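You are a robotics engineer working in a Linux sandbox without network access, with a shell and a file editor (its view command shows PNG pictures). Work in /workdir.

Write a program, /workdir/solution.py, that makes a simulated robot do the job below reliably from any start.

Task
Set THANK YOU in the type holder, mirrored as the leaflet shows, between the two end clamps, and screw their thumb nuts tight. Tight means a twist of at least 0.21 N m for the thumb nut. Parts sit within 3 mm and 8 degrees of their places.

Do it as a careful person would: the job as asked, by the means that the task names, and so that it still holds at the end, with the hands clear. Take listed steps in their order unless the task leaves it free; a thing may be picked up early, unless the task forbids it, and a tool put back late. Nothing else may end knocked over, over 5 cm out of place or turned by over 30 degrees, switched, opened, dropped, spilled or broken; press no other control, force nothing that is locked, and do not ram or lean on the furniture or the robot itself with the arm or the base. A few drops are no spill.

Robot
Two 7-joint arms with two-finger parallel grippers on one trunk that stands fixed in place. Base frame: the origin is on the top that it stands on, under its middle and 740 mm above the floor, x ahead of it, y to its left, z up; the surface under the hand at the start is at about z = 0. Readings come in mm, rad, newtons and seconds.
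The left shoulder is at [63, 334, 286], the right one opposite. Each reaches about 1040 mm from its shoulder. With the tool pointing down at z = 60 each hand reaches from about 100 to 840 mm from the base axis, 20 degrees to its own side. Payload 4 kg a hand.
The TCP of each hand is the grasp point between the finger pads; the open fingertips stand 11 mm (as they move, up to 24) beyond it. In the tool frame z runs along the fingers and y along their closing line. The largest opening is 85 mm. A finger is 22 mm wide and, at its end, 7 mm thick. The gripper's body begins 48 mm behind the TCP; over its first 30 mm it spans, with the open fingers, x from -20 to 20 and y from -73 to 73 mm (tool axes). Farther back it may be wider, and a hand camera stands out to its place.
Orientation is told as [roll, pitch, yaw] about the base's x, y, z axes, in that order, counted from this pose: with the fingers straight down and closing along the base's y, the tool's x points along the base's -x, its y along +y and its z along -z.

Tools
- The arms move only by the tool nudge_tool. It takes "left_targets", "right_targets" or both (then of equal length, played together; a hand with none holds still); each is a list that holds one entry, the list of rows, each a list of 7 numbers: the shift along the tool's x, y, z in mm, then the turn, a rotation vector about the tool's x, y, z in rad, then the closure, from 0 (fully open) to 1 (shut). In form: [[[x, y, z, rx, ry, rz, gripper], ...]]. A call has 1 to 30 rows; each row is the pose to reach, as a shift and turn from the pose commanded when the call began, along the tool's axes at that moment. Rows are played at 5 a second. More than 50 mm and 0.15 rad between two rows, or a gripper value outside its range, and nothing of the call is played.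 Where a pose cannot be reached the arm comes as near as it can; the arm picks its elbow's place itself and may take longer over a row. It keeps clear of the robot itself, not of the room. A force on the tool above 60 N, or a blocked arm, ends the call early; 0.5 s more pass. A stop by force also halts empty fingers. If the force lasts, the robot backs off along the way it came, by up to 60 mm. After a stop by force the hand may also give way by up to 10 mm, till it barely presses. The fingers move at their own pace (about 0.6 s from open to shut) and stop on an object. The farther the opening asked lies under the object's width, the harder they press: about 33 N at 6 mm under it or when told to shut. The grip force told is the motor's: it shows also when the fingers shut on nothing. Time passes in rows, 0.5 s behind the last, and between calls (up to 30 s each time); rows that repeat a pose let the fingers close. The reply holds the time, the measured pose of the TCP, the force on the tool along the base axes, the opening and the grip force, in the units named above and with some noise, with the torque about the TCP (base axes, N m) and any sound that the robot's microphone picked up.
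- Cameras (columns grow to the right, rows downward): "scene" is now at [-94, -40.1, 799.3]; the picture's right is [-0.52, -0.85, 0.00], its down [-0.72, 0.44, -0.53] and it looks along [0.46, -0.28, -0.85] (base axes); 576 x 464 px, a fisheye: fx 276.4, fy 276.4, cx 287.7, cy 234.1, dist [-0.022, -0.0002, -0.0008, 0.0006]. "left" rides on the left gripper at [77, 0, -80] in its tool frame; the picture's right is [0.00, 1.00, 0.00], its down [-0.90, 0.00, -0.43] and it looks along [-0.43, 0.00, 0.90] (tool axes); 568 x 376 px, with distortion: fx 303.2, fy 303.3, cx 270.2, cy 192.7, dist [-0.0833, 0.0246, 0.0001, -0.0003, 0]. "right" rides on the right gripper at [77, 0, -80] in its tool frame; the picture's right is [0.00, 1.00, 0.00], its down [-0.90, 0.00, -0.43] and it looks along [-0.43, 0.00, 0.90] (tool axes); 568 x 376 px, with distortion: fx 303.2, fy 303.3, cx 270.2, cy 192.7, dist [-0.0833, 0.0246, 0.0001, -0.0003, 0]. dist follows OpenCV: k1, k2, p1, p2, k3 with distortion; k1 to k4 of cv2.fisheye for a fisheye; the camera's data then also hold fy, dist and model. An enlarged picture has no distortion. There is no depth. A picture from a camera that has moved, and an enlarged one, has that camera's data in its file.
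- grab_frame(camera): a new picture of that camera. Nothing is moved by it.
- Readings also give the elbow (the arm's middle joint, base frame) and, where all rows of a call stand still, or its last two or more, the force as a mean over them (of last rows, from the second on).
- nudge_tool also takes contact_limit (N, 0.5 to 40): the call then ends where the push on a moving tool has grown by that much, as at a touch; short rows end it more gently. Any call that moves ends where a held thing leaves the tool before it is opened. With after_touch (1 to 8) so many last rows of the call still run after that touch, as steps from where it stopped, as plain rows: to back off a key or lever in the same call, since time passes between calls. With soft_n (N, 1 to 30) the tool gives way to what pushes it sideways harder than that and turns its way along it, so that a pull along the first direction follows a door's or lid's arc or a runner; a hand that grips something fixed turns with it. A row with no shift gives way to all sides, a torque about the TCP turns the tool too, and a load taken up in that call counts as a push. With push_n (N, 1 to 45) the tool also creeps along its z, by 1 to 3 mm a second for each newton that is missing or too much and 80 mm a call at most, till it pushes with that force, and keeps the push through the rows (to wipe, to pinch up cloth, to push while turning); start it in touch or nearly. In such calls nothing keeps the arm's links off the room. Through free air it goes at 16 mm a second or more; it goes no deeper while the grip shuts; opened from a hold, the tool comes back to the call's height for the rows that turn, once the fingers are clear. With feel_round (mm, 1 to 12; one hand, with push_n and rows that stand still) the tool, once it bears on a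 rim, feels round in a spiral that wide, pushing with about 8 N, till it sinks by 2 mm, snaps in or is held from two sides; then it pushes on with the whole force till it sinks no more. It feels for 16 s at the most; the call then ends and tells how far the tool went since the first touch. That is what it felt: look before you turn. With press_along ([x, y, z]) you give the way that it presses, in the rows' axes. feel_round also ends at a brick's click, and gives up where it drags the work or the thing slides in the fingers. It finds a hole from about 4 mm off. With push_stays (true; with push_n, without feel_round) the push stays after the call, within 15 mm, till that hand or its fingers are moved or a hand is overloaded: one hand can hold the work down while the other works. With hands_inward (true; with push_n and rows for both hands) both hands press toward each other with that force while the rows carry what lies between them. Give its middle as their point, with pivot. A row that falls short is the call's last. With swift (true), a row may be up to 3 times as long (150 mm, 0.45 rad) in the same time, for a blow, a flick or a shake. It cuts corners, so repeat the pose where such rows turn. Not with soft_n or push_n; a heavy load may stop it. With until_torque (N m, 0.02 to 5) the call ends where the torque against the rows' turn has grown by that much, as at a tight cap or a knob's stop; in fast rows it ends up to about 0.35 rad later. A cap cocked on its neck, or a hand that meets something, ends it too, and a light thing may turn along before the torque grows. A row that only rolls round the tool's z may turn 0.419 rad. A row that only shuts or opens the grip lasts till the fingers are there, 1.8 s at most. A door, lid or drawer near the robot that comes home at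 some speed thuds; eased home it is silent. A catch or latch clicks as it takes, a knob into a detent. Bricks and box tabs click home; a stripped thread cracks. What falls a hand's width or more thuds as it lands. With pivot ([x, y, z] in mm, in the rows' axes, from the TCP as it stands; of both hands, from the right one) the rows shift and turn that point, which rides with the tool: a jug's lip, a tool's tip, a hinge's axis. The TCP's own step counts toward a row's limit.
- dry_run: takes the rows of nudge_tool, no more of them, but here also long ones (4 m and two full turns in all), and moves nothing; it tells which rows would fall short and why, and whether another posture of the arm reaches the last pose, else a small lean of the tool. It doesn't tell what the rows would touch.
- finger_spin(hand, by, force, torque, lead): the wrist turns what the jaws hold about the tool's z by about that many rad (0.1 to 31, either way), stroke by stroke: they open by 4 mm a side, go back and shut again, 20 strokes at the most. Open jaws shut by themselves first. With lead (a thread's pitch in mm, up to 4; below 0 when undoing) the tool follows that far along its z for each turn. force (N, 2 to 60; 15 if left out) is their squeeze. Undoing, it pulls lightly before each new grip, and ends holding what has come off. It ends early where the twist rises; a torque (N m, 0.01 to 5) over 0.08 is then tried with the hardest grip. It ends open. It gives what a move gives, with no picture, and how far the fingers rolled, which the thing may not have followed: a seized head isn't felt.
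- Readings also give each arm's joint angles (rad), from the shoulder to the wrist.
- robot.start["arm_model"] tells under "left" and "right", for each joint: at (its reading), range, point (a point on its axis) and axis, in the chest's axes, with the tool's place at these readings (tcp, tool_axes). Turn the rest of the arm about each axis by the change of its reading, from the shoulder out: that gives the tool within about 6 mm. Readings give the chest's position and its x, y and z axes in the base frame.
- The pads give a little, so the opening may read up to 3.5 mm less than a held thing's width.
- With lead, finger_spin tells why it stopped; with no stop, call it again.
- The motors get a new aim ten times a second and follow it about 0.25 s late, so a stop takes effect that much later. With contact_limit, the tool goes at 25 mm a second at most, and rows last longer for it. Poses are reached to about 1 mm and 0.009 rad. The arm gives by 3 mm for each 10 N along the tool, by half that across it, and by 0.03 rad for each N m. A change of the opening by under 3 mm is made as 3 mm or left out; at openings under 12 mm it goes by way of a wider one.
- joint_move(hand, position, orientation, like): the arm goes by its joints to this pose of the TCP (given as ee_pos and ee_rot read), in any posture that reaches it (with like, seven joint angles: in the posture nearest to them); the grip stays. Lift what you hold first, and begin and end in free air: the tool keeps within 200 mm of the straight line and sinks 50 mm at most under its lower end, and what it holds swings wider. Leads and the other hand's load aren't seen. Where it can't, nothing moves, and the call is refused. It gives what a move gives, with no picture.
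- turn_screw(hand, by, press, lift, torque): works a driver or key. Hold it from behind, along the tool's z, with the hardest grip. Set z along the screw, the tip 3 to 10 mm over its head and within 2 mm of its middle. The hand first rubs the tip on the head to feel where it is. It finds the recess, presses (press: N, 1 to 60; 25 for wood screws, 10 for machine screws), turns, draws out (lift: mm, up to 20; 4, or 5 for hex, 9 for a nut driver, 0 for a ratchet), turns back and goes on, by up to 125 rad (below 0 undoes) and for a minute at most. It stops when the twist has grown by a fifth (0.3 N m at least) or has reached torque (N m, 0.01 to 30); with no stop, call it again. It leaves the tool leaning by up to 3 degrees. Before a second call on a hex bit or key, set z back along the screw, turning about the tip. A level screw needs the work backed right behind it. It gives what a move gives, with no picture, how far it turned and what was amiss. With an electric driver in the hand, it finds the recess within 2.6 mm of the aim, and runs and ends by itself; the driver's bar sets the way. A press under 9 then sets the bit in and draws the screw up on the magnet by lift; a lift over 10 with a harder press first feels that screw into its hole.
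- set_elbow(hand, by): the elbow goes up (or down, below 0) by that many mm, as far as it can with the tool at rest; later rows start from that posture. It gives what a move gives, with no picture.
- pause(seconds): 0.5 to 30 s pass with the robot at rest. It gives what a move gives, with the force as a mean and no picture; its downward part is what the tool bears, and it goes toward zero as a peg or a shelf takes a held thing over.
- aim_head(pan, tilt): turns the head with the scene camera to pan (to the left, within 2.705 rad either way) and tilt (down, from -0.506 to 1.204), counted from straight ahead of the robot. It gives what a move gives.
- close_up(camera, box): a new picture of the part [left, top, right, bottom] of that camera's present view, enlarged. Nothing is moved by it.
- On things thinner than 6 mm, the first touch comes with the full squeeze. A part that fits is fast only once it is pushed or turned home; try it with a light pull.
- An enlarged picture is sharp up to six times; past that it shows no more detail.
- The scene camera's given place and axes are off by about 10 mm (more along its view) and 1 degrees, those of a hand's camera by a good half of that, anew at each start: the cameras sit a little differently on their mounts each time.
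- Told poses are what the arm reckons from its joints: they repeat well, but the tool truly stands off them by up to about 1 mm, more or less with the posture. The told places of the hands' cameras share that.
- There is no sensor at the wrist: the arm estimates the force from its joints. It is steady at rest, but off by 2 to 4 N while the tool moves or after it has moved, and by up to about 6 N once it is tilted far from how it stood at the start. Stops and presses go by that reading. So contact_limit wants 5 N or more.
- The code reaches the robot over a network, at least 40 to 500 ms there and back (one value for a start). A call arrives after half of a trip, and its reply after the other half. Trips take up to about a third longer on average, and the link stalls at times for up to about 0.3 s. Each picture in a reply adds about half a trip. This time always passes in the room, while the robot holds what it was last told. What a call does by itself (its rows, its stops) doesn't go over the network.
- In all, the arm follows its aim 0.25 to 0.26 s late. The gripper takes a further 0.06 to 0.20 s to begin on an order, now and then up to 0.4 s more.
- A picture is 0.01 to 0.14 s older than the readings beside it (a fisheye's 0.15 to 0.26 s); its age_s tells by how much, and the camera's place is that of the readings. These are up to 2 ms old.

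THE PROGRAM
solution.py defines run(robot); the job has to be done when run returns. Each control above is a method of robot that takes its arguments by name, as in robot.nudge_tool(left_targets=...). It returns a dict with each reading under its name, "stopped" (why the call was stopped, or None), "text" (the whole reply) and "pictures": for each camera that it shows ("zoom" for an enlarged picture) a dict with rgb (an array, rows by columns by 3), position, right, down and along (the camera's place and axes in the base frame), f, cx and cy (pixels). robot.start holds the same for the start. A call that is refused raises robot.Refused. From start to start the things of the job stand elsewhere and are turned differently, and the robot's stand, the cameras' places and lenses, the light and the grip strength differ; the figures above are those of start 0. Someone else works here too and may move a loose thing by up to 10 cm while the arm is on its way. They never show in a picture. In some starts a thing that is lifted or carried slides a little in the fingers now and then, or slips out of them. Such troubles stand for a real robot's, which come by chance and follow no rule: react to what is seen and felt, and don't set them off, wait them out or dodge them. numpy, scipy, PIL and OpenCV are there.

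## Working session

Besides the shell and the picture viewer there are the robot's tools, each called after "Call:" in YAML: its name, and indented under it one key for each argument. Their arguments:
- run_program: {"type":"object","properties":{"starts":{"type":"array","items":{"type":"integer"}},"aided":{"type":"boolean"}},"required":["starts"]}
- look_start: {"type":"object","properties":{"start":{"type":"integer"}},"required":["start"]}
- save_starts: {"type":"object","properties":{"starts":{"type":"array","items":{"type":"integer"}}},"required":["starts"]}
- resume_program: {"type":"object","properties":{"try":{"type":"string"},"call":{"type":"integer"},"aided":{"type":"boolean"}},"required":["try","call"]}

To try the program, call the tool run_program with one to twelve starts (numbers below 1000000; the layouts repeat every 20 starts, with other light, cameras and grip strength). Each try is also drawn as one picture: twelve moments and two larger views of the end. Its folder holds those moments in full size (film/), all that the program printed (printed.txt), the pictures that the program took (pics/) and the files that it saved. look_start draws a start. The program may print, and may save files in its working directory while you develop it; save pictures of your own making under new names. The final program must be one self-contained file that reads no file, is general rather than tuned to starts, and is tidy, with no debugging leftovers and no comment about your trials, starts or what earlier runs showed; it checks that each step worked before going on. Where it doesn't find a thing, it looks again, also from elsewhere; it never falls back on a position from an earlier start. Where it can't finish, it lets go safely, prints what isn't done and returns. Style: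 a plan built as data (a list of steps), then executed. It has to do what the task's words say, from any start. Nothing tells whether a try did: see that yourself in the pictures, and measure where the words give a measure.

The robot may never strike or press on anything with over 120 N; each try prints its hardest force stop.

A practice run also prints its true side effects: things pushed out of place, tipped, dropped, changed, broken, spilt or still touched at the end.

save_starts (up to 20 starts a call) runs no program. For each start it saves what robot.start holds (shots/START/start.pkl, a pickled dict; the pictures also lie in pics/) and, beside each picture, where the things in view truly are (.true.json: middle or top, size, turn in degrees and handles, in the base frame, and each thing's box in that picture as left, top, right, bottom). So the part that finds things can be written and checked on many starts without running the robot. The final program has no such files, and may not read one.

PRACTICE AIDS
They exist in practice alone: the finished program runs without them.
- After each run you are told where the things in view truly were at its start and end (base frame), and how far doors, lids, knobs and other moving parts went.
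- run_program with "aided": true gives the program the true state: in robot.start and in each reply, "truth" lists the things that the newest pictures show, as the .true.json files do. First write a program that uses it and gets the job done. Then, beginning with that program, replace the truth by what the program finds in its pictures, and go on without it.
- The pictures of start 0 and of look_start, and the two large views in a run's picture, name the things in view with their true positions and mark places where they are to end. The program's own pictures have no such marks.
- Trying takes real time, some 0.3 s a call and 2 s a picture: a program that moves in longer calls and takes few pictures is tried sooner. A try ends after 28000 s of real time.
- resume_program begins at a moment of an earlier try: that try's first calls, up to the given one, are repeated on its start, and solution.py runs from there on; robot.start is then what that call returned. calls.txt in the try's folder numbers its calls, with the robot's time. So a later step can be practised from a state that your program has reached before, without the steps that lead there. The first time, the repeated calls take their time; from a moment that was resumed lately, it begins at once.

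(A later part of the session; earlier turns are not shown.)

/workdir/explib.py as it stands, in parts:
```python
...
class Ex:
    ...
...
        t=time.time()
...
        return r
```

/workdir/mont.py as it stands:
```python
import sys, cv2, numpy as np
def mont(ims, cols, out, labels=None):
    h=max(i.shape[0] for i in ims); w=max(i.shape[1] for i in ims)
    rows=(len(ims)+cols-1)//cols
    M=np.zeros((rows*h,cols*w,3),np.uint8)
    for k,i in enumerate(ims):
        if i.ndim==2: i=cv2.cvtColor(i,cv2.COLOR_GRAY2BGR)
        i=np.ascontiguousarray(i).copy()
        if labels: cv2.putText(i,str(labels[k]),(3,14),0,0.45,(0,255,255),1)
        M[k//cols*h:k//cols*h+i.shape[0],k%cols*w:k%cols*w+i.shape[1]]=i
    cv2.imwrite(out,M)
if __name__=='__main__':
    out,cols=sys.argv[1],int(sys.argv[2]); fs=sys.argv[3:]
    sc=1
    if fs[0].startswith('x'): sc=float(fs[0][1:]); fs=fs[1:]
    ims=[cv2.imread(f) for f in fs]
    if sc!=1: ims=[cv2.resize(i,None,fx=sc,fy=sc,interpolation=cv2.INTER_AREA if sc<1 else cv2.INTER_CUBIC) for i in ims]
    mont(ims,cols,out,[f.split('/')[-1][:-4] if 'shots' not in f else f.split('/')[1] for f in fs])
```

View /workdir/tmp/a.png

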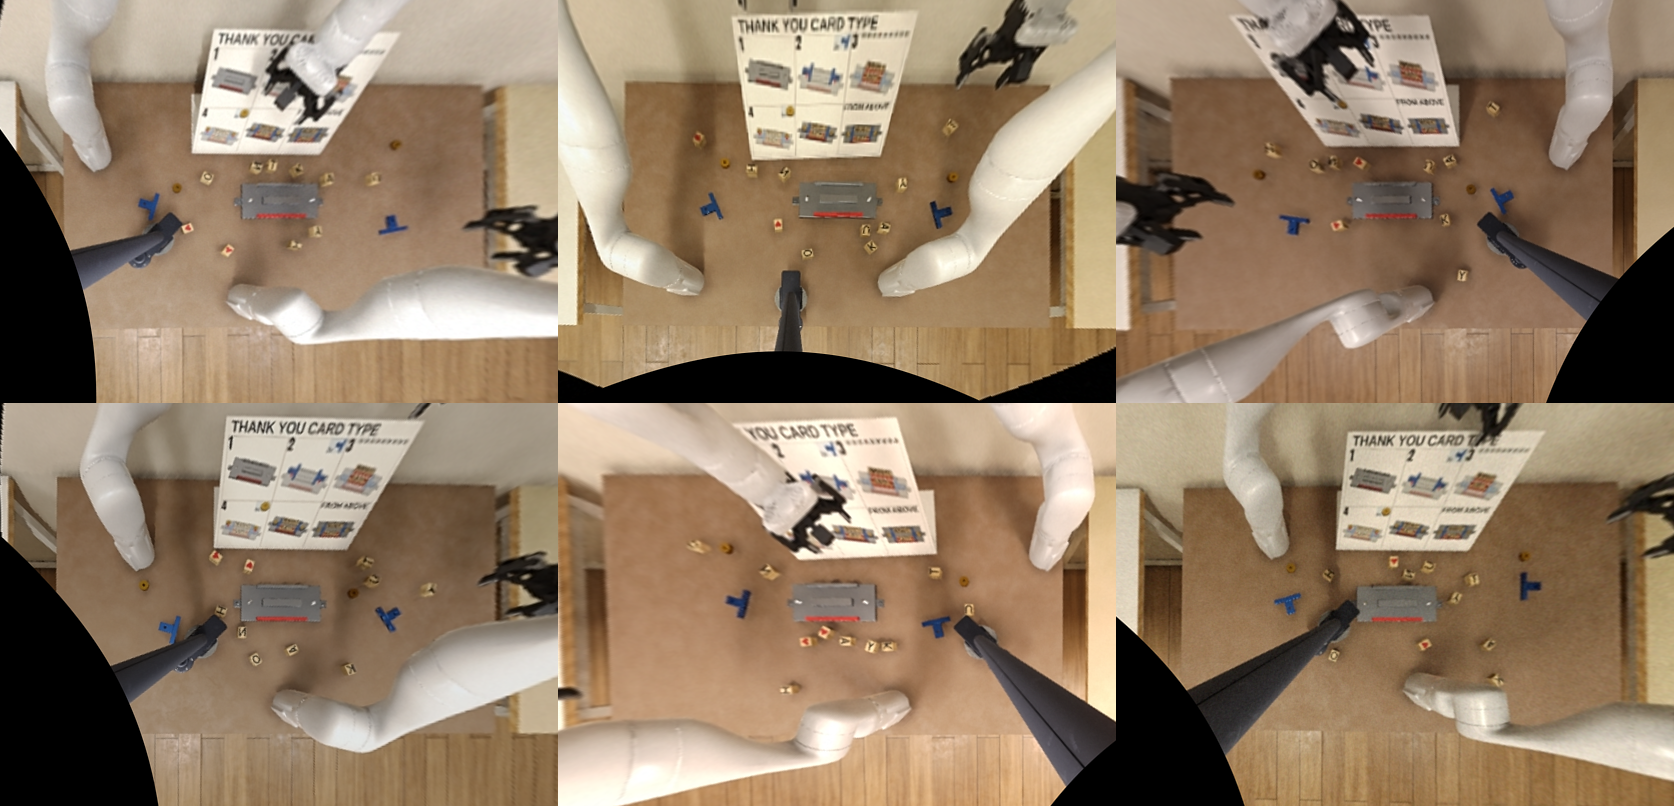

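```bash
cd /workdir && ls && cat vis.py && cat explib.py && cat tmp/kin.py && cat tmp/lay.py
```

```text
explib.py
mont.py
pics
runs
shots
solution.py
start0
tmp
vis.py
import numpy as np, cv2, pickle
from scipy.spatial.transform import Rotation as Rot
from mont import mont
R0=np.diag([-1.,1,-1])
def rpy2R(r): return Rot.from_euler('xyz',r).as_matrix()@R0
def axes(p): 
    A=np.array([p['right'],p['down'],p['along']],float); U,_,V=np.linalg.svd(A); return U@V
def proj(p,X,corr=None):
    q=(np.asarray(X,float)-p['position'])@axes(p).T
    if corr is not None: q=(q-corr[:3])@Rot.from_rotvec(corr[3:6]).as_matrix()
    uv=q[...,:2]/q[...,2:]
    if corr is not None and len(corr)>6: uv=uv*(1+corr[6])
    if "model" not in p: uv=uv*[1,1.0013]
    if p.get('model')=='radial':
        k=p['dist']; r2=(uv**2).sum(-1,keepdims=True); uv=uv*(1+k[0]*r2+k[1]*r2*r2)
    elif p.get('model')=='fisheye':
        k=p['dist']; r=np.linalg.norm(q[...,:2],axis=-1,keepdims=True); t=np.arctan2(r,q[...,2:]); uv=q[...,:2]/r*t*(1+k[0]*t**2+k[1]*t**4+k[2]*t**6+k[3]*t**8)
    return uv*p['f']+[p['cx'],p['cy']]
def rect(p,c,yaw,z,w,h,s,corr=None):
    u,v=np.meshgrid((np.arange(int(w*s))+.5)/s-w/2,h/2-(np.arange(int(h*s))+.5)/s)
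    X=np.stack([c[0]+u*np.cos(yaw)-v*np.sin(yaw),c[1]+u*np.sin(yaw)+v*np.cos(yaw),0*u+z],-1)
    m=proj(p,X,corr).astype(np.float32)
    return cv2.remap(np.ascontiguousarray(p['rgb'][...,::-1]),m[...,0],m[...,1],cv2.INTER_CUBIC)
import numpy as np, time
from scipy.spatial.transform import Rotation as Rot
R0=np.diag([-1.,1,-1])
def rpy2R(r): return Rot.from_euler('xyz',r).as_matrix()@R0
class Ex:
    def __init__(s,robot):
        s.r=robot; s.last=dict(robot.start); s.g={'left':0,'right':0}
    def pose(s,h): return np.array(s.last[h+'_ee_pos']), rpy2R(s.last[h+'_ee_rot'])
    def rows(s,h,p,R,g=None,step=45,astep=0.14):
        p0,Ra=s.pose(h)
        d=Ra.T@(np.array(p,float)-p0); w=Rot.from_matrix(Ra.T@R).as_rotvec()
        n=max(1,int(np.ceil(max(np.linalg.norm(d)/step,np.linalg.norm(w)/astep))))
        if g is not None: s.g[h]=g
        return [[*map(float,d*k/n),*map(float,w*k/n),s.g[h]] for k in range(1,n+1)]
    def go(s,h,p,rpy,g=None,step=45,**kw):
        rows=s.rows(h,p,rpy2R(rpy),g,step)
        t=time.time()
        r=s.r.nudge_tool(**{h+'_targets':[rows]},**kw); s.last.update(r)
        print('go',h,np.round(p,1),np.round(rpy,3),'->',r[h+'_ee_pos'],r[h+'_ee_rot'],'F',r[h+'_force'],'w',r[h+'_width'],r['stopped'],list(r['pictures']),'t',r['t'],round(time.time()-t,1))
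        return r
import sys; sys.path.insert(0,'/workdir')
from vis import *
import re
d=pickle.load(open('shots/1/start.pkl','rb'))
def fk(h,q):
    m=d['arm_model'][h]; R=np.eye(3); t=np.array(d['chest position']); P=[];A=[]
    for a,p,dq in zip(np.array(m['axis']),np.array(m['point']),np.array(q)-m['at']):
        P.append(R@p+t); A.append(R@a); Q=Rot.from_rotvec(a*dq).as_matrix(); t=t+R@(p-Q@p); R=R@Q
    return R@m['tcp']+t, R@np.array(m['tool_axes']).T, np.array(P), np.array(A)
def track(h,q,p1,R1,W,k,n=40,q0=None):
    p0,Ra,_,_=fk(h,q); w=Rot.from_matrix(R1@Ra.T).as_rotvec(); q=np.array(q)
    n=int(max(np.linalg.norm(p1-p0)/45,np.linalg.norm(w)/.14))*2+2
    for s in np.r_[np.arange(1,n+1)/n,1,1]:
        p,R,P,A=fk(h,q); e=np.r_[(p0+(p1-p0)*s-p)/1000,Rot.from_matrix(Rot.from_rotvec(w*s).as_matrix()@Ra@R.T).as_rotvec()]
        J=np.r_[np.cross(A,p-P).T/1000,A.T]*W; Jp=np.linalg.pinv(J)
        q=q+W*(Jp@e)+k*(np.eye(7)-Jp@J)@(q0-q)
    return q
T=open('runs/010_start1/printed.txt').read()
S=re.findall(r'-> (\[.*?\]) (\[.*?\]).*\n    [\d.]+ (\[.*?\])',T); S=[[np.array(eval(x)) for x in s] for s in S]
print([np.round(fk('right',s[2])[0]-s[0],1).tolist() for s in S[:4]])
for k in (0,0.02,0.05):
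  print(k)
  for a,b in zip(S,S[1:]):
    q=track('right',a[2],b[0],rpy2R(b[1]),np.ones(7),k,q0=np.zeros(7)); print((q-b[2]).round(2)[[2,6]],end=' ')
  print()
import sys,json; sys.path.insert(0,'/workdir')
from vis import *
ims=[];H={}
for s in range(20):
    try: d=pickle.load(open(f'shots/{s}/start.pkl','rb'))
    except: continue
    p=d['pictures']['scene']; im=rect(p,[350,0],0,18,500,1000,0.5).astype(float)+5
    red=np.log(im[...,2]/im[...,1]); m=(red>0.75).astype(np.uint8); n,lb,st,ce=cv2.connectedComponentsWithStats(m)
    best=None
    for k in range(1,n):
        ys,xs=np.nonzero(lb==k); P=np.c_[xs*2+101,499-ys*2.]; 
        if len(P)<30: continue
        w,v=np.linalg.eigh(np.cov(P.T)); ln=np.sqrt(12*w)
        if 120<ln[1]<180 and ln[0]<30: best=(P.mean(0),v[:,1],ln)
    if best is None: print(s,'none'); continue
    c,v,ln=best; nrm=np.array([-v[1],v[0]]); 
    if nrm@c<0: v=-v;nrm=-nrm
    c=c+50*nrm; yaw=np.arctan2(v[1],v[0]); H[s]=(c,yaw)
    T=json.load(open(f'shots/{s}/pics/000_scene.true.json'))['things']; lf=[t for t in T if t['name']=='leaflet'][0]
    Q=np.array([v,nrm]); I=np.array([Q@(np.array(t['centre'][:2])-c) for t in T if t is not lf])
    print(s,c.round(),round(np.degrees(yaw)),'leaflet',(Q@(lf['centre'][:2]-c)).round(),round(lf['yaw']-np.degrees(yaw)),'items',I.min(0).round(),I.max(0).round(),'bases',(Q@([60,330]-c)).round(),(Q@([60,-330]-c)).round())
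    if s in(0,1,5,8,12,16): ims.append(rect(p,c,yaw,0,1800,1300,0.31))
mont(ims,3,'tmp/a.png'); pickle.dump(H,open('tmp/holders.pkl','wb'))
```

```bash
cd /workdir && cat solution.py && ls runs tmp shots/0 shots/0/pics && cat shots/0/pics/000_scene.true.json | head -80
```

```text
import numpy as np, time
from scipy.spatial.transform import Rotation as Rot
R0=np.diag([-1.,1,-1])
def rpy2R(r): return Rot.from_euler('xyz',r).as_matrix()@R0
class Ex:
    def __init__(s,robot):
        s.r=robot; s.last=dict(robot.start); s.g={'left':0,'right':0}
    def pose(s,h): return np.array(s.last[h+'_ee_pos']), rpy2R(s.last[h+'_ee_rot'])
    def rows(s,h,p,R,g=None,step=45,astep=0.14):
        p0,Ra=s.pose(h)
        d=Ra.T@(np.array(p,float)-p0); w=Rot.from_matrix(Ra.T@R).as_rotvec()
        n=max(1,int(np.ceil(max(np.linalg.norm(d)/step,np.linalg.norm(w)/astep))))
        if g is not None: s.g[h]=g
        return [[*map(float,d*k/n),*map(float,w*k/n),s.g[h]] for k in range(1,n+1)]
    def go(s,h,p,rpy,g=None,step=45,**kw):
        rows=s.rows(h,p,rpy2R(rpy),g,step)
        t=time.time()
        r=s.r.nudge_tool(**{h+'_targets':[rows]},**kw); s.last.update(r)
        print('go',h,np.round(p,1),np.round(rpy,3),'->',r[h+'_ee_pos'],r[h+'_ee_rot'],'F',r[h+'_force'],'w',r[h+'_width'],r['stopped'],list(r['pictures']),'t',r['t'],round(time.time()-t,1))
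        return r
import pickle
def run(robot):
    e=Ex(robot); log=[]
    def shot(h,tag):
        r=robot.grab_frame(camera=h); log.append(dict(tag=tag,h=h,pic=r['pictures'][h]))
    def go(*a,**k):
        r=e.go(*a,**k); print('   ',r[a[0]+'_joint angles'],[l for l in r['text'].split('\n') if 'reach' in l or 'clear' in l]); 
    go('left',[350,400,345],[0,0,1.2]); go('left',[350,300,300],[0,0,2.4]); go('left',[300,150,250],[0,-0.7,3.3]); shot('left','post'); go('left',[300,100,400],[0,-1.2,3.3]); shot('left','post')
    go('left',[350,400,345],[0,0,2.4]); go('left',[300,550,345],[0,0,3.1])
    go('right',[350,-330,200],[0,0,1.6]); go('right',[150,-120,200],[0,-0.3,2.6]); shot('right','post')
    for yaw in (1.6,3.1,4.7):
        go('right',[200,0,150],[0,0,yaw]); go('right',[200,0,70],[0,0,yaw]); go('right',[0,0,70],[0,0,yaw]); go('right',[200,0,150],[0,0,yaw])
    pickle.dump(log,open('log6.pkl','wb'))
runs:
002_start1
003_start1
004_start1
005_start1
006_start1
007_start1
008_start1
009_start1
010_start1
011_start1

shots/0:
pics
start.pkl

shots/0/pics:
000_left.json
000_left.png
000_left.true.json
000_right.json
000_right.png
000_right.true.json
000_scene.json
000_scene.png
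000_scene.true.json

tmp:
a.png
b.png
ba0.npy
ba0.py
ba1.npy
ba1.py
ba2.npy
ba2.py
ba3.py
ba4.py
ba5.py
holders.pkl
kin.py
lay.py
{"time_s": 0.0, "things": [{"name": "letter t block", "centre": [427.0, -95.0, 14.0], "size": [24.0, 32.0, 28.0], "yaw": -58.0, "tilt": 0, "foot_top_z": [0.0, 29.0], "box": [217, 239, 230, 252]}, {"name": "letter h block", "centre": [298.0, -328.0, 14.0], "size": [24.0, 32.0, 28.0], "yaw": -151.0, "tilt": 0, "foot_top_z": [0.0, 29.0], "box": [296, 238, 308, 251]}, {"name": "letter a block", "centre": [525.0, -255.0, 14.0], "size": [24.0, 32.0, 28.0], "yaw": -43.0, "tilt": 0, "foot_top_z": [0.0, 29.0], "box": [247, 202, 257, 213]}, {"name": "letter n block", "centre": [388.0, -63.0, 14.0], "size": [24.0, 32.0, 28.0], "yaw": -153.0, "tilt": 0, "foot_top_z": [0.0, 29.0], "box": [214, 252, 225, 265]}, {"name": "letter k block", "centre": [476.0, -165.0, 14.0], "size": [24.0, 32.0, 28.0], "yaw": 167.0, "tilt": 0, "foot_top_z": [0.0, 29.0], "box": [230, 222, 241, 233]}, {"name": "heart block", "centre": [133.0, -184.0, 14.0], "size": [24.0, 32.0, 28.0], "yaw": -84.0, "tilt": 0, "foot_top_z": [0.0, 29.0], "box": [284, 298, 297, 313]}, {"name": "letter y block", "centre": [378.0, -347.0, 14.0], "size": [24.0, 32.0, 28.0], "yaw": 139.0, "tilt": 0, "foot_top_z": [0.0, 29.0], "box": [289, 221, 300, 231]}, {"name": "letter o block", "centre": [253.0, 26.0, 14.0], "size": [24.0, 32.0, 28.0], "yaw": 22.0, "tilt": 0, "foot_top_z": [0.0, 29.0], "box": [204, 297, 218, 311]}, {"name": "letter u block", "centre": [634.0, -362.0, 14.0], "size": [24.0, 32.0, 28.0], "yaw": 137.0, "tilt": 0, "foot_top_z": [0.0, 29.0], "box": [260, 175, 269, 184]}, {"name": "heart block", "centre": [92.0, -43.0, 14.0], "size": [24.0, 32.0, 28.0], "yaw": -113.0, "tilt": 0, "foot_top_z":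 [0.0, 29.0], "box": [250, 333, 260, 347]}, {"name": "end clamp", "centre": [59.0, 102.0, 5.0], "size": [57.0, 88.0, 10.0], "yaw": 118.0, "tilt": 0, "foot_top_z": [0.0, 10.0], "box": [205, 355, 235, 383]}, {"name": "end clamp", "centre": [582.0, -515.0, 5.0], "size": [57.0, 88.0, 10.0], "yaw": 55.0, "tilt": 0, "foot_top_z": [0.0, 10.0], "box": [297, 167, 311, 184]}, {"name": "thumb nut", "centre": [164.0, 72.0, 7.0], "size": [28.0, 28.0, 14.0], "yaw": 103.0, "tilt": 0, "foot_top_z": [0.0, 14.0], "box": [204, 330, 215, 341]}, {"name": "thumb nut", "centre": [774.0, -341.0, 7.0], "size": [28.0, 28.0, 14.0], "yaw": 119.0, "tilt": 0, "foot_top_z": [0.0, 14.0]}, {"name": "leaflet", "centre": [496.0, 35.0, 133.0], "size": [420.0, 193.0, 265.0], "yaw": -45.0, "tilt": 0, "foot_top_z": [0.0, 265.0], "box": [110, 147, 232, 313]}]}
```

View /workdir/start0/pics/000_scene.png

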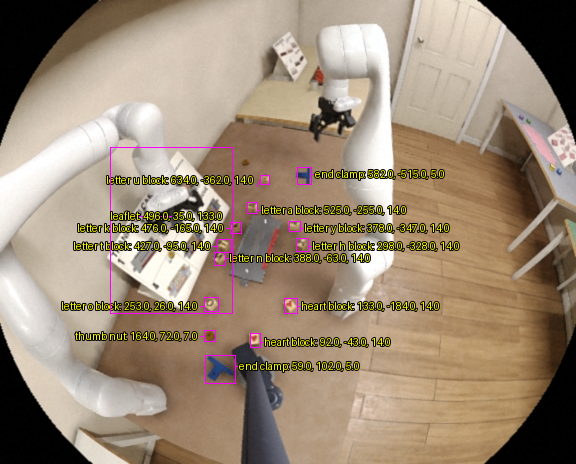

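```bash
cd /workdir && cat mont.py && ls runs/004_start1/pics | head -80 && python3 - <<'E'
import pickle
d=pickle.load(open('shots/1/start.pkl','rb'))
for k,v in d.items():
    if k=='pictures':
        for c,p in v.items(): print(c,{a:(b if a!='rgb' else b.shape) for a,b in p.items()})
    else: print(k,str(v)[:900])
E
```

```text
import sys, cv2, numpy as np
def mont(ims, cols, out, labels=None):
    h=max(i.shape[0] for i in ims); w=max(i.shape[1] for i in ims)
    rows=(len(ims)+cols-1)//cols
    M=np.zeros((rows*h,cols*w,3),np.uint8)
    for k,i in enumerate(ims):
        if i.ndim==2: i=cv2.cvtColor(i,cv2.COLOR_GRAY2BGR)
        i=np.ascontiguousarray(i).copy()
        if labels: cv2.putText(i,str(labels[k]),(3,14),0,0.45,(0,255,255),1)
        M[k//cols*h:k//cols*h+i.shape[0],k%cols*w:k%cols*w+i.shape[1]]=i
    cv2.imwrite(out,M)
if __name__=='__main__':
    out,cols=sys.argv[1],int(sys.argv[2]); fs=sys.argv[3:]
    sc=1
    if fs[0].startswith('x'): sc=float(fs[0][1:]); fs=fs[1:]
    ims=[cv2.imread(f) for f in fs]
    if sc!=1: ims=[cv2.resize(i,None,fx=sc,fy=sc,interpolation=cv2.INTER_AREA if sc<1 else cv2.INTER_CUBIC) for i in ims]
    mont(ims,cols,out,[f.split('/')[-1][:-4] if 'shots' not in f else f.split('/')[1] for f in fs])
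000_left.json
000_left.png
000_right.json
000_right.png
000_scene.json
000_scene.png
009_zoom.json
009_zoom.png
010_zoom.json
010_zoom.png
011_zoom.json
011_zoom.png
013_zoom.json
013_zoom.png
014_zoom.json
014_zoom.png
015_zoom.json
015_zoom.png
017_zoom.json
017_zoom.png
019_zoom.json
019_zoom.png
020_zoom.json
020_zoom.png
022_zoom.json
022_zoom.png
023_zoom.json
023_zoom.png
024_zoom.json
024_zoom.png
027_zoom.json
027_zoom.png
029_zoom.json
029_zoom.png
032_zoom.json
032_zoom.png
stopped None
text t: 0.0
left_ee_pos: [541.1, 45.6, 345.3]
left_ee_rot: [0.0, 0.0, -0.001]
left_force: [0.0, 0.0, 0.0]
left_wrist_torque: [0.0, 0.0, 0.0]
left_width: 85.1
left_gripper_force: 0.0
left_joint angles: [0.379, 0.651, -0.372, 0.85, 0.223, 1.672, 2.485]
left_elbow: [298.0, 242.1, 622.2]
right_ee_pos: [474.3, -430.4, 255.6]
right_ee_rot: [0.0, 0.0, 0.0]
right_force: [0.0, 0.0, 0.0]
right_wrist_torque: [0.0, 0.0, 0.0]
right_width: 85.1
right_gripper_force: 0.2
right_joint angles: [0.337, 0.393, 0.819, 1.653, -0.302, 1.227, -2.595]
right_elbow: [218.9, -282.1, 673.1]
chest position: [0.0, 0.0, 285.8]
chest axes: [[1.0, -0.0004, 0.0], [0.0004, 1.0, 0.0], [0.0, 0.0, 1.0]]
head pan, tilt: [-0.037, 0.836]
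t 0.0
left_ee_pos [541.1, 45.6, 345.3]
left_ee_rot [0.0, 0.0, -0.001]
left_force [0.0, 0.0, 0.0]
left_wrist_torque [0.0, 0.0, 0.0]
left_width 85.1
left_gripper_force 0.0
left_joint angles [0.379, 0.651, -0.372, 0.85, 0.223, 1.672, 2.485]
left_elbow [298.0, 242.1, 622.2]
right_ee_pos [474.3, -430.4, 255.6]
right_ee_rot [0.0, 0.0, 0.0]
right_force [0.0, 0.0, 0.0]
right_wrist_torque [0.0, 0.0, 0.0]
right_width 85.1
right_gripper_force 0.2
right_joint angles [0.337, 0.393, 0.819, 1.653, -0.302, 1.227, -2.595]
right_elbow [218.9, -282.1, 673.1]
chest position [0.0, 0.0, 285.8]
chest axes [[1.0, -0.0004, 0.0], [0.0004, 1.0, 0.0], [0.0, 0.0, 1.0]]
head pan, tilt [-0.037, 0.836]
scene {'position': array([-71.1,  -3.2, 813.5]), 'right': array([-0.0362, -0.9993,  0.    ]), 'down': array([-0.7418,  0.0269, -0.6701]), 'along': array([ 0.6697, -0.0243, -0.7423]), 'f': 276.4, 'cx': 287.7, 'cy': 234.1, 'fy': 276.4, 'dist': array([-0.022 , -0.0002, -0.0008,  0.0006]), 'model': 'fisheye', 'age_s': 0.185, 'rgb': (464, 576, 3)}
right {'position': array([ 397.8, -430. ,  333.5]), 'right': array([ 2.9e-03,  1.0e+00, -1.0e-04]), 'down': array([ 0.9026, -0.0025,  0.4306]), 'along': array([ 0.4306, -0.0013, -0.9026]), 'f': 303.2, 'cx': 270.2, 'cy': 192.7, 'fy': 303.3, 'dist': array([-0.0833,  0.0246,  0.0001, -0.0003,  0.    ]), 'model': 'radial', 'age_s': 0.04, 'rgb': (376, 568, 3)}
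left {'position': array([463.9,  44.6, 425.2]), 'right': array([ 2.8e-03,  1.0e+00, -4.0e-04]), 'down': array([ 0.9029, -0.0023,  0.4299]), 'along': array([ 0.4299, -0.0015, -0.9029]), 'f': 303.2, 'cx': 270.2, 'cy': 192.7, 'fy': 303.3, 'dist': array([-0.0833,  0.0246,  0.0001, -0.0003,  0.    ]), 'model': 'radial', 'age_s': 0.019, 'rgb': (376, 568, 3)}
arm_model {'left': {'at': [0.37821, 0.65136, -0.3721, 0.84998, 0.2227, 1.67133, 2.4857], 'range': [[-3.05433, 3.05433], [-2.19911, 2.19911], [-3.05433, 3.05433], [0.03491, 2.53073], [-3.05433, 3.05433], [-2.04204, 2.04204], [-3.05433, 3.05433]], 'point': [[60.0, 330.0, -128.3], [62.0, 335.0, 0.0], [182.9, 293.8, 167.3], [297.5, 241.9, 336.0], [457.9, 110.5, 358.4], [541.3, 46.1, 369.1], [541.1, 45.8, 201.6]], 'axis': [[0.0, 0.0, -1.0], [0.3693, 0.9293, 0.0], [0.5635, -0.2239, 0.7952], [0.6127, 0.759, -0.2204], [0.7883, -0.6071, 0.1006], [0.6102, 0.7922, -0.0008], [-0.0003, -0.0008, -1.0]], 'slides': [False, False, False, False, False, False, False], 'tcp': [541.1, 45.7, 59.6], 'tool_axes': [[-1.0, 0.0006, 0.0003], [0.0006, 1.0, -0.0008], [-0.0003, -0.0008, -1.0]]}, 'right': {'at': [0.33755, 0.39322, 0.81908, 1.65352, -0.30159, 1.22627, -2.59583], 'range': [[-3.05433, 3.05433], [-2.19911, 2.19911],
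```

```bash
cd /workdir && python3 mont.py tmp/a.png 3 x0.9 runs/004_start1/pics/0{09,10,11,13,17,20,22,23,27}_zoom.png; python3 - <<'E'
import pickle
for f in ['runs/005_start1/log1.pkl','runs/006_start1/log2.pkl','runs/008_start1/log3.pkl','runs/009_start1/log4.pkl','runs/010_start1/log5.pkl']:
    L=pickle.load(open(f,'rb')); print(f,[(l['tag'],l.get('h'),'z' if 'model' not in l['pic'] else 'f') for l in L], L[0].keys())
E
```

```text
runs/005_start1/log1.pkl [('fing', 'right', 'f'), ('fing', 'right', 'z'), ('fing', 'right', 'f'), ('fing', 'right', 'z'), ('fing', 'right', 'f'), ('fing', 'right', 'z'), ('fing', 'right', 'f'), ('fing', 'right', 'z'), ('full', 'right', 'f'), ('holder', 'right', 'z'), ('holder', 'right', 'z'), ('holder', 'right', 'z'), ('full', 'right', 'f'), ('holder', 'right', 'z'), ('holder', 'right', 'z'), ('holder', 'right', 'z'), ('full', 'right', 'f'), ('holder', 'right', 'z'), ('holder', 'right', 'z'), ('holder', 'right', 'z'), ('full', 'right', 'f'), ('holder', 'right', 'z'), ('holder', 'right', 'z'), ('holder', 'right', 'z'), ('full', 'right', 'f'), ('holder', 'right', 'z'), ('holder', 'right', 'z'), ('holder', 'right', 'z'), ('full', 'right', 'f'), ('holder', 'right', 'z'), ('holder', 'right', 'z'), ('holder', 'right', 'z'), ('full', 'right', 'f'), ('holder', 'right', 'z'), ('holder', 'right', 'z'), ('holder', 'right', 'z'), ('full', 'right', 'f'), ('holder', 'right', 'z'), ('holder', 'right', 'z'), ('holder', 'right', 'z')] dict_keys(['tag', 'h', 'box', 'pic', 'read'])
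runs/006_start1/log2.pkl [(('t', 558, -511, -43, 29), 'right', 'z'), (('y', 371, -354, 92, 29), 'right', 'z'), (('nut', 400, -523, 0, 14), 'right', 'z'), (('nut', 400, -523, 0, 14), 'right', 'z'), (('nut', 400, -523, 0, 14), 'right', 'z'), (('clamp', 286, -493, -74, 10), 'right', 'z'), (('clamp', 286, -493, -74, 10), 'right', 'z'), (('clamp', 286, -493, -74, 10), 'right', 'z'), (('a', 231, -298, 164, 29), 'right', 'z'), (('u', 222, -238, 91, 29), 'right', 'z'), (('k', 170, -256, 129, 29), 'right', 'z'), (('o', 146, -52, -169, 29), 'right', 'z'), (('heart', 238, 42, 96, 29), 'right', 'z'), (('n', 403, 22, 49, 29), 'right', 'z'), (('h', 414, 126, 176, 29), 'right', 'z'), (('stud', -50), 'right', 'z'), (('stud', -50), 'right', 'z'), (('stud', -250), 'right', 'z'), (('stud', -250), 'right', 'z')] dict_keys(['tag', 'h', 'box', 'pic', 'read'])
runs/008_start1/log3.pkl [('full', 'left', 'f'), ('z1', 'left', 'z'), ('z2', 'left', 'z'), ('full', 'left', 'f'), ('z1', 'left', 'z'), ('z2', 'left', 'z'), ('full', 'left', 'f'), ('z1', 'left', 'z'), ('z2', 'left', 'z'), ('full', 'left', 'f'), ('z1', 'left', 'z'), ('z2', 'left', 'z'), ('full', 'left', 'f'), ('z1', 'left', 'z'), ('z2', 'left', 'z'), ('full', 'left', 'f'), ('z1', 'left', 'z'), ('z2', 'left', 'z'), ('full', 'left', 'f'), ('z1', 'left', 'z'), ('z2', 'left', 'z'), ('full', 'left', 'f'), ('z1', 'left', 'z'), ('z2', 'left', 'z'), ('full', 'left', 'f'), ('z1', 'left', 'z'), ('z2', 'left', 'z')] dict_keys(['tag', 'h', 'box', 'pic', 'read'])
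runs/009_start1/log4.pkl [(('h', 414, 126, 176, 29), 'left', 'z'), (('h', 414, 126, 176, 29), 'left', 'z'), (('clamp', 296, 266, 114, 10), 'left', 'z'), (('clamp', 296, 266, 114, 10), 'left', 'z'), (('nut', 441, 216, 0, 14), 'left', 'z'), (('nut', 441, 216, 0, 14), 'left', 'z'), ('z1', 'right', 'z'), ('z1', 'right', 'z'), ('z1', 'right', 'z'), ('z1', 'right', 'z'), ('z1', 'right', 'z'), ('z1', 'right', 'z'), ('z1', 'right', 'z'), ('z1', 'right', 'z'), ('z1', 'right', 'z'), (('k', 170, -256, 129, 29), 'right', 'z'), (('k', 170, -256, 129, 29), 'right', 'z'), (('end', 274), 'right', 'z'), (('end', 324), 'right', 'z'), (('end', 374), 'right', 'z')] dict_keys(['tag', 'h', 'box', 'pic', 'read'])Traceback (most recent call last):
  File "<stdin>", line 3, in <module>
TypeError: tuple indices must be integers or slices, not str
```

View /workdir/tmp/a.png

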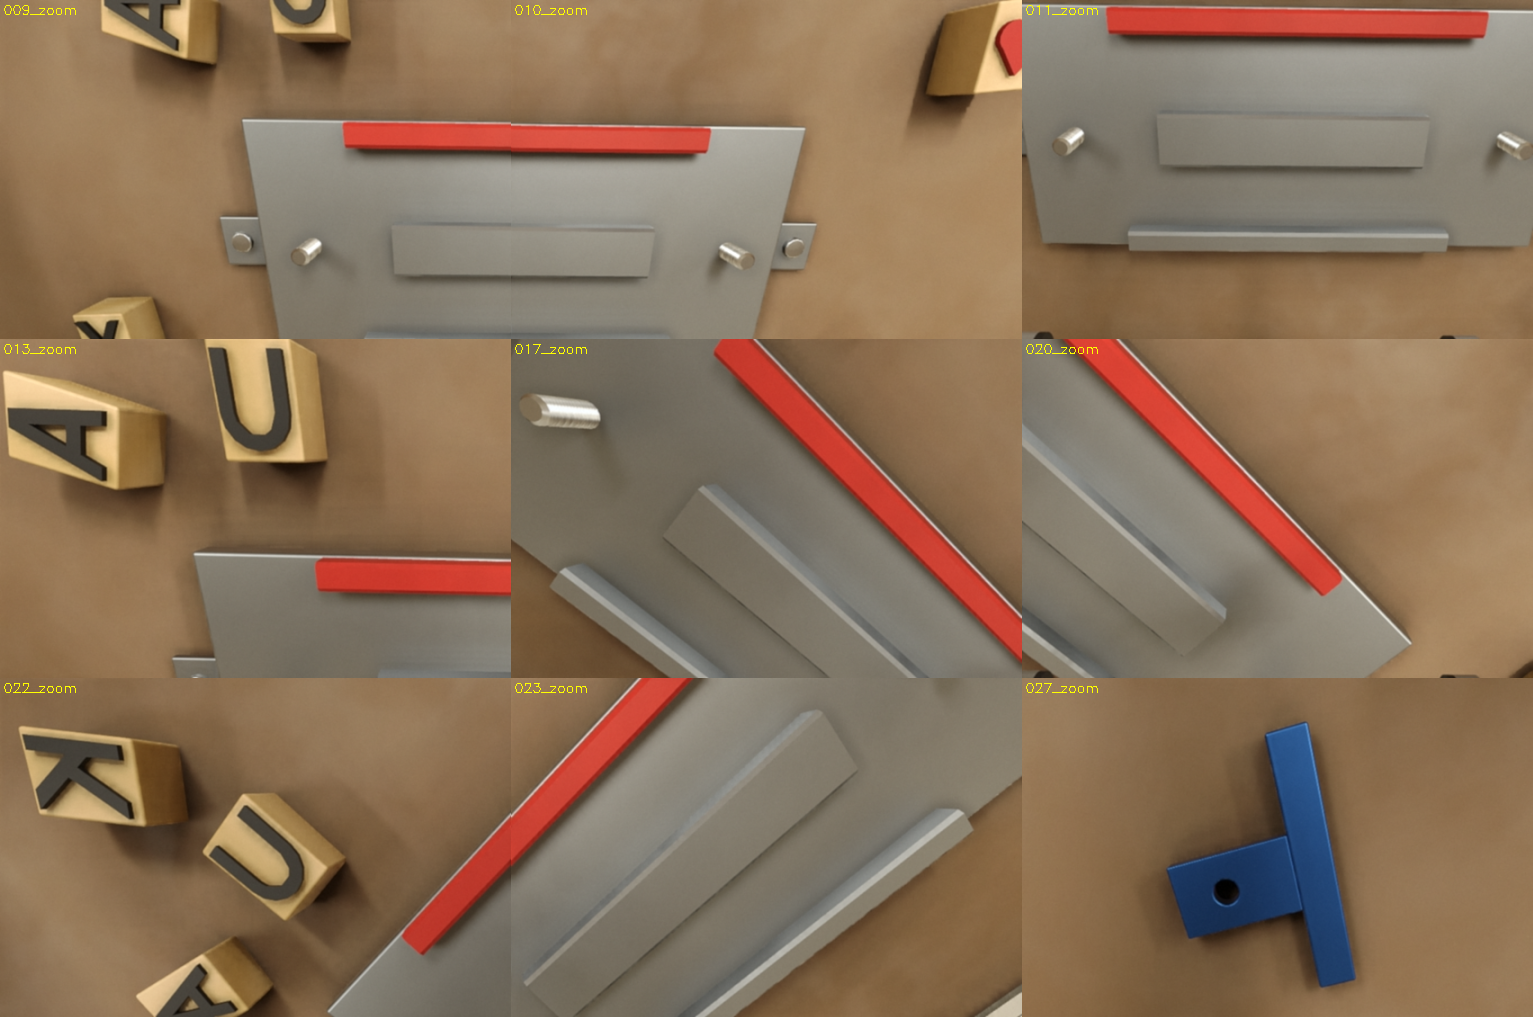

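```bash
cd /workdir && cp explib.py solution.py && cat >> solution.py <<'E'
import pickle
def run(robot):
    e=Ex(robot); log=[]; h='right'
    C=np.array([324.4,-149.7]); Y=-1.5727
    def H(x,y,z): return [C[0]+x*np.cos(Y)-y*np.sin(Y),C[1]+x*np.sin(Y)+y*np.cos(Y),z]
    def shot(tag,box=None):
        r=robot.close_up(camera=h,box=box) if box else robot.grab_frame(camera=h)
        log.append(dict(tag=tag,h=h,pic=r['pictures']['zoom' if box else h],read={k:v for k,v in e.last.items() if k!='pictures'}))
    def grip(g):
        e.g[h]=g; r=robot.nudge_tool(right_targets=[[[0,0,0,0,0,0,g]]]); e.last.update(r); print('grip',g,r['right_width'],r['right_gripper_force'],r['right_force'],r['t'])
    B=[170,200,370,340]
    def pick(x,y,yaw,z,w,tag):
        e.go(h,[x,y,110],[0,0,yaw],g=1-w/85); shot(tag+' pre'); e.go(h,[x,y,z+15],[0,0,yaw]); e.go(h,[x,y,z],[0,0,yaw],step=5); shot(tag+' low'); grip(1); e.go(h,[x,y,100],[0,0,yaw]); shot(tag+' held'); shot(tag+' held',B)
    def put(X,Yh,yaw,z,w,tag,off=0):
        e.go(h,H(X+off,Yh,100),[0,0,yaw]); e.go(h,H(X+off,Yh,z+32),[0,0,yaw]); shot(tag+' hover'); shot(tag+' hover',B)
        r=e.go(h,H(X+off,Yh,z-3),[0,0,yaw],step=3,contact_limit=6); print(r['text'])
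        shot(tag+' down',B)
        if off:
            zz=r['right_ee_pos'][2]+0.7
            e.go(h,H(X,Yh,zz),[0,0,yaw],step=1,contact_limit=6); shot(tag+' slid',B)
        grip(1-w/85); p=e.last['right_ee_pos']; e.go(h,[p[0],p[1],100],[0,0,yaw]); shot(tag+' after')
    e.go(h,[400,-430,200],[0,0,1.85])
    a=np.radians(-74); pick(286+10.5*np.cos(a),-493+10.5*np.sin(a),a+np.pi,26,45,'clamp')
    put(100,0,Y+np.pi,38,40,'clamp')
    a=np.radians(-43); pick(558,-511,a+np.pi,37,52,'t'); put(48.4,28.4,Y+np.pi,49,40,'t',-3)
    a=np.radians(92); e.go(h,[371,-354,110],[0,0,a]); pick(371,-354,a,37,52,'y'); put(24.2,-28.4,Y+2*np.pi-0.001,49,40,'y',-3) if False else None
    e.go(h,[371,-354,110],[0,0,3.1]); put(24.2,28.4,Y+2*np.pi,49,40,'y',-3)
    e.go(h,[400,-523,110],[0,0,2.6]); pick(400,-523,2.6,27,48,'nut')
    yaw=Y+np.pi
    e.go(h,H(100,0,100),[0,0,yaw]); e.go(h,H(100,0,70),[0,0,yaw]); shot('nut hover'); shot('nut hover',B)
    r=e.go(h,H(100,0,40),[0,0,yaw],step=2,contact_limit=6); print(r['text']); shot('nut down',B)
    for k in range(4):
        t=time.time(); r=robot.finger_spin(hand=h,by=25,lead=1.25,torque=0.3); e.last.update(r); print(r['text'],time.time()-t); shot('spun',B)
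    p=e.last['right_ee_pos']; e.go(h,[p[0],p[1],120],e.last['right_ee_rot']); shot('end')
    pickle.dump(log,open('log7.pkl','wb'))
E
```

```text
(no output)
```

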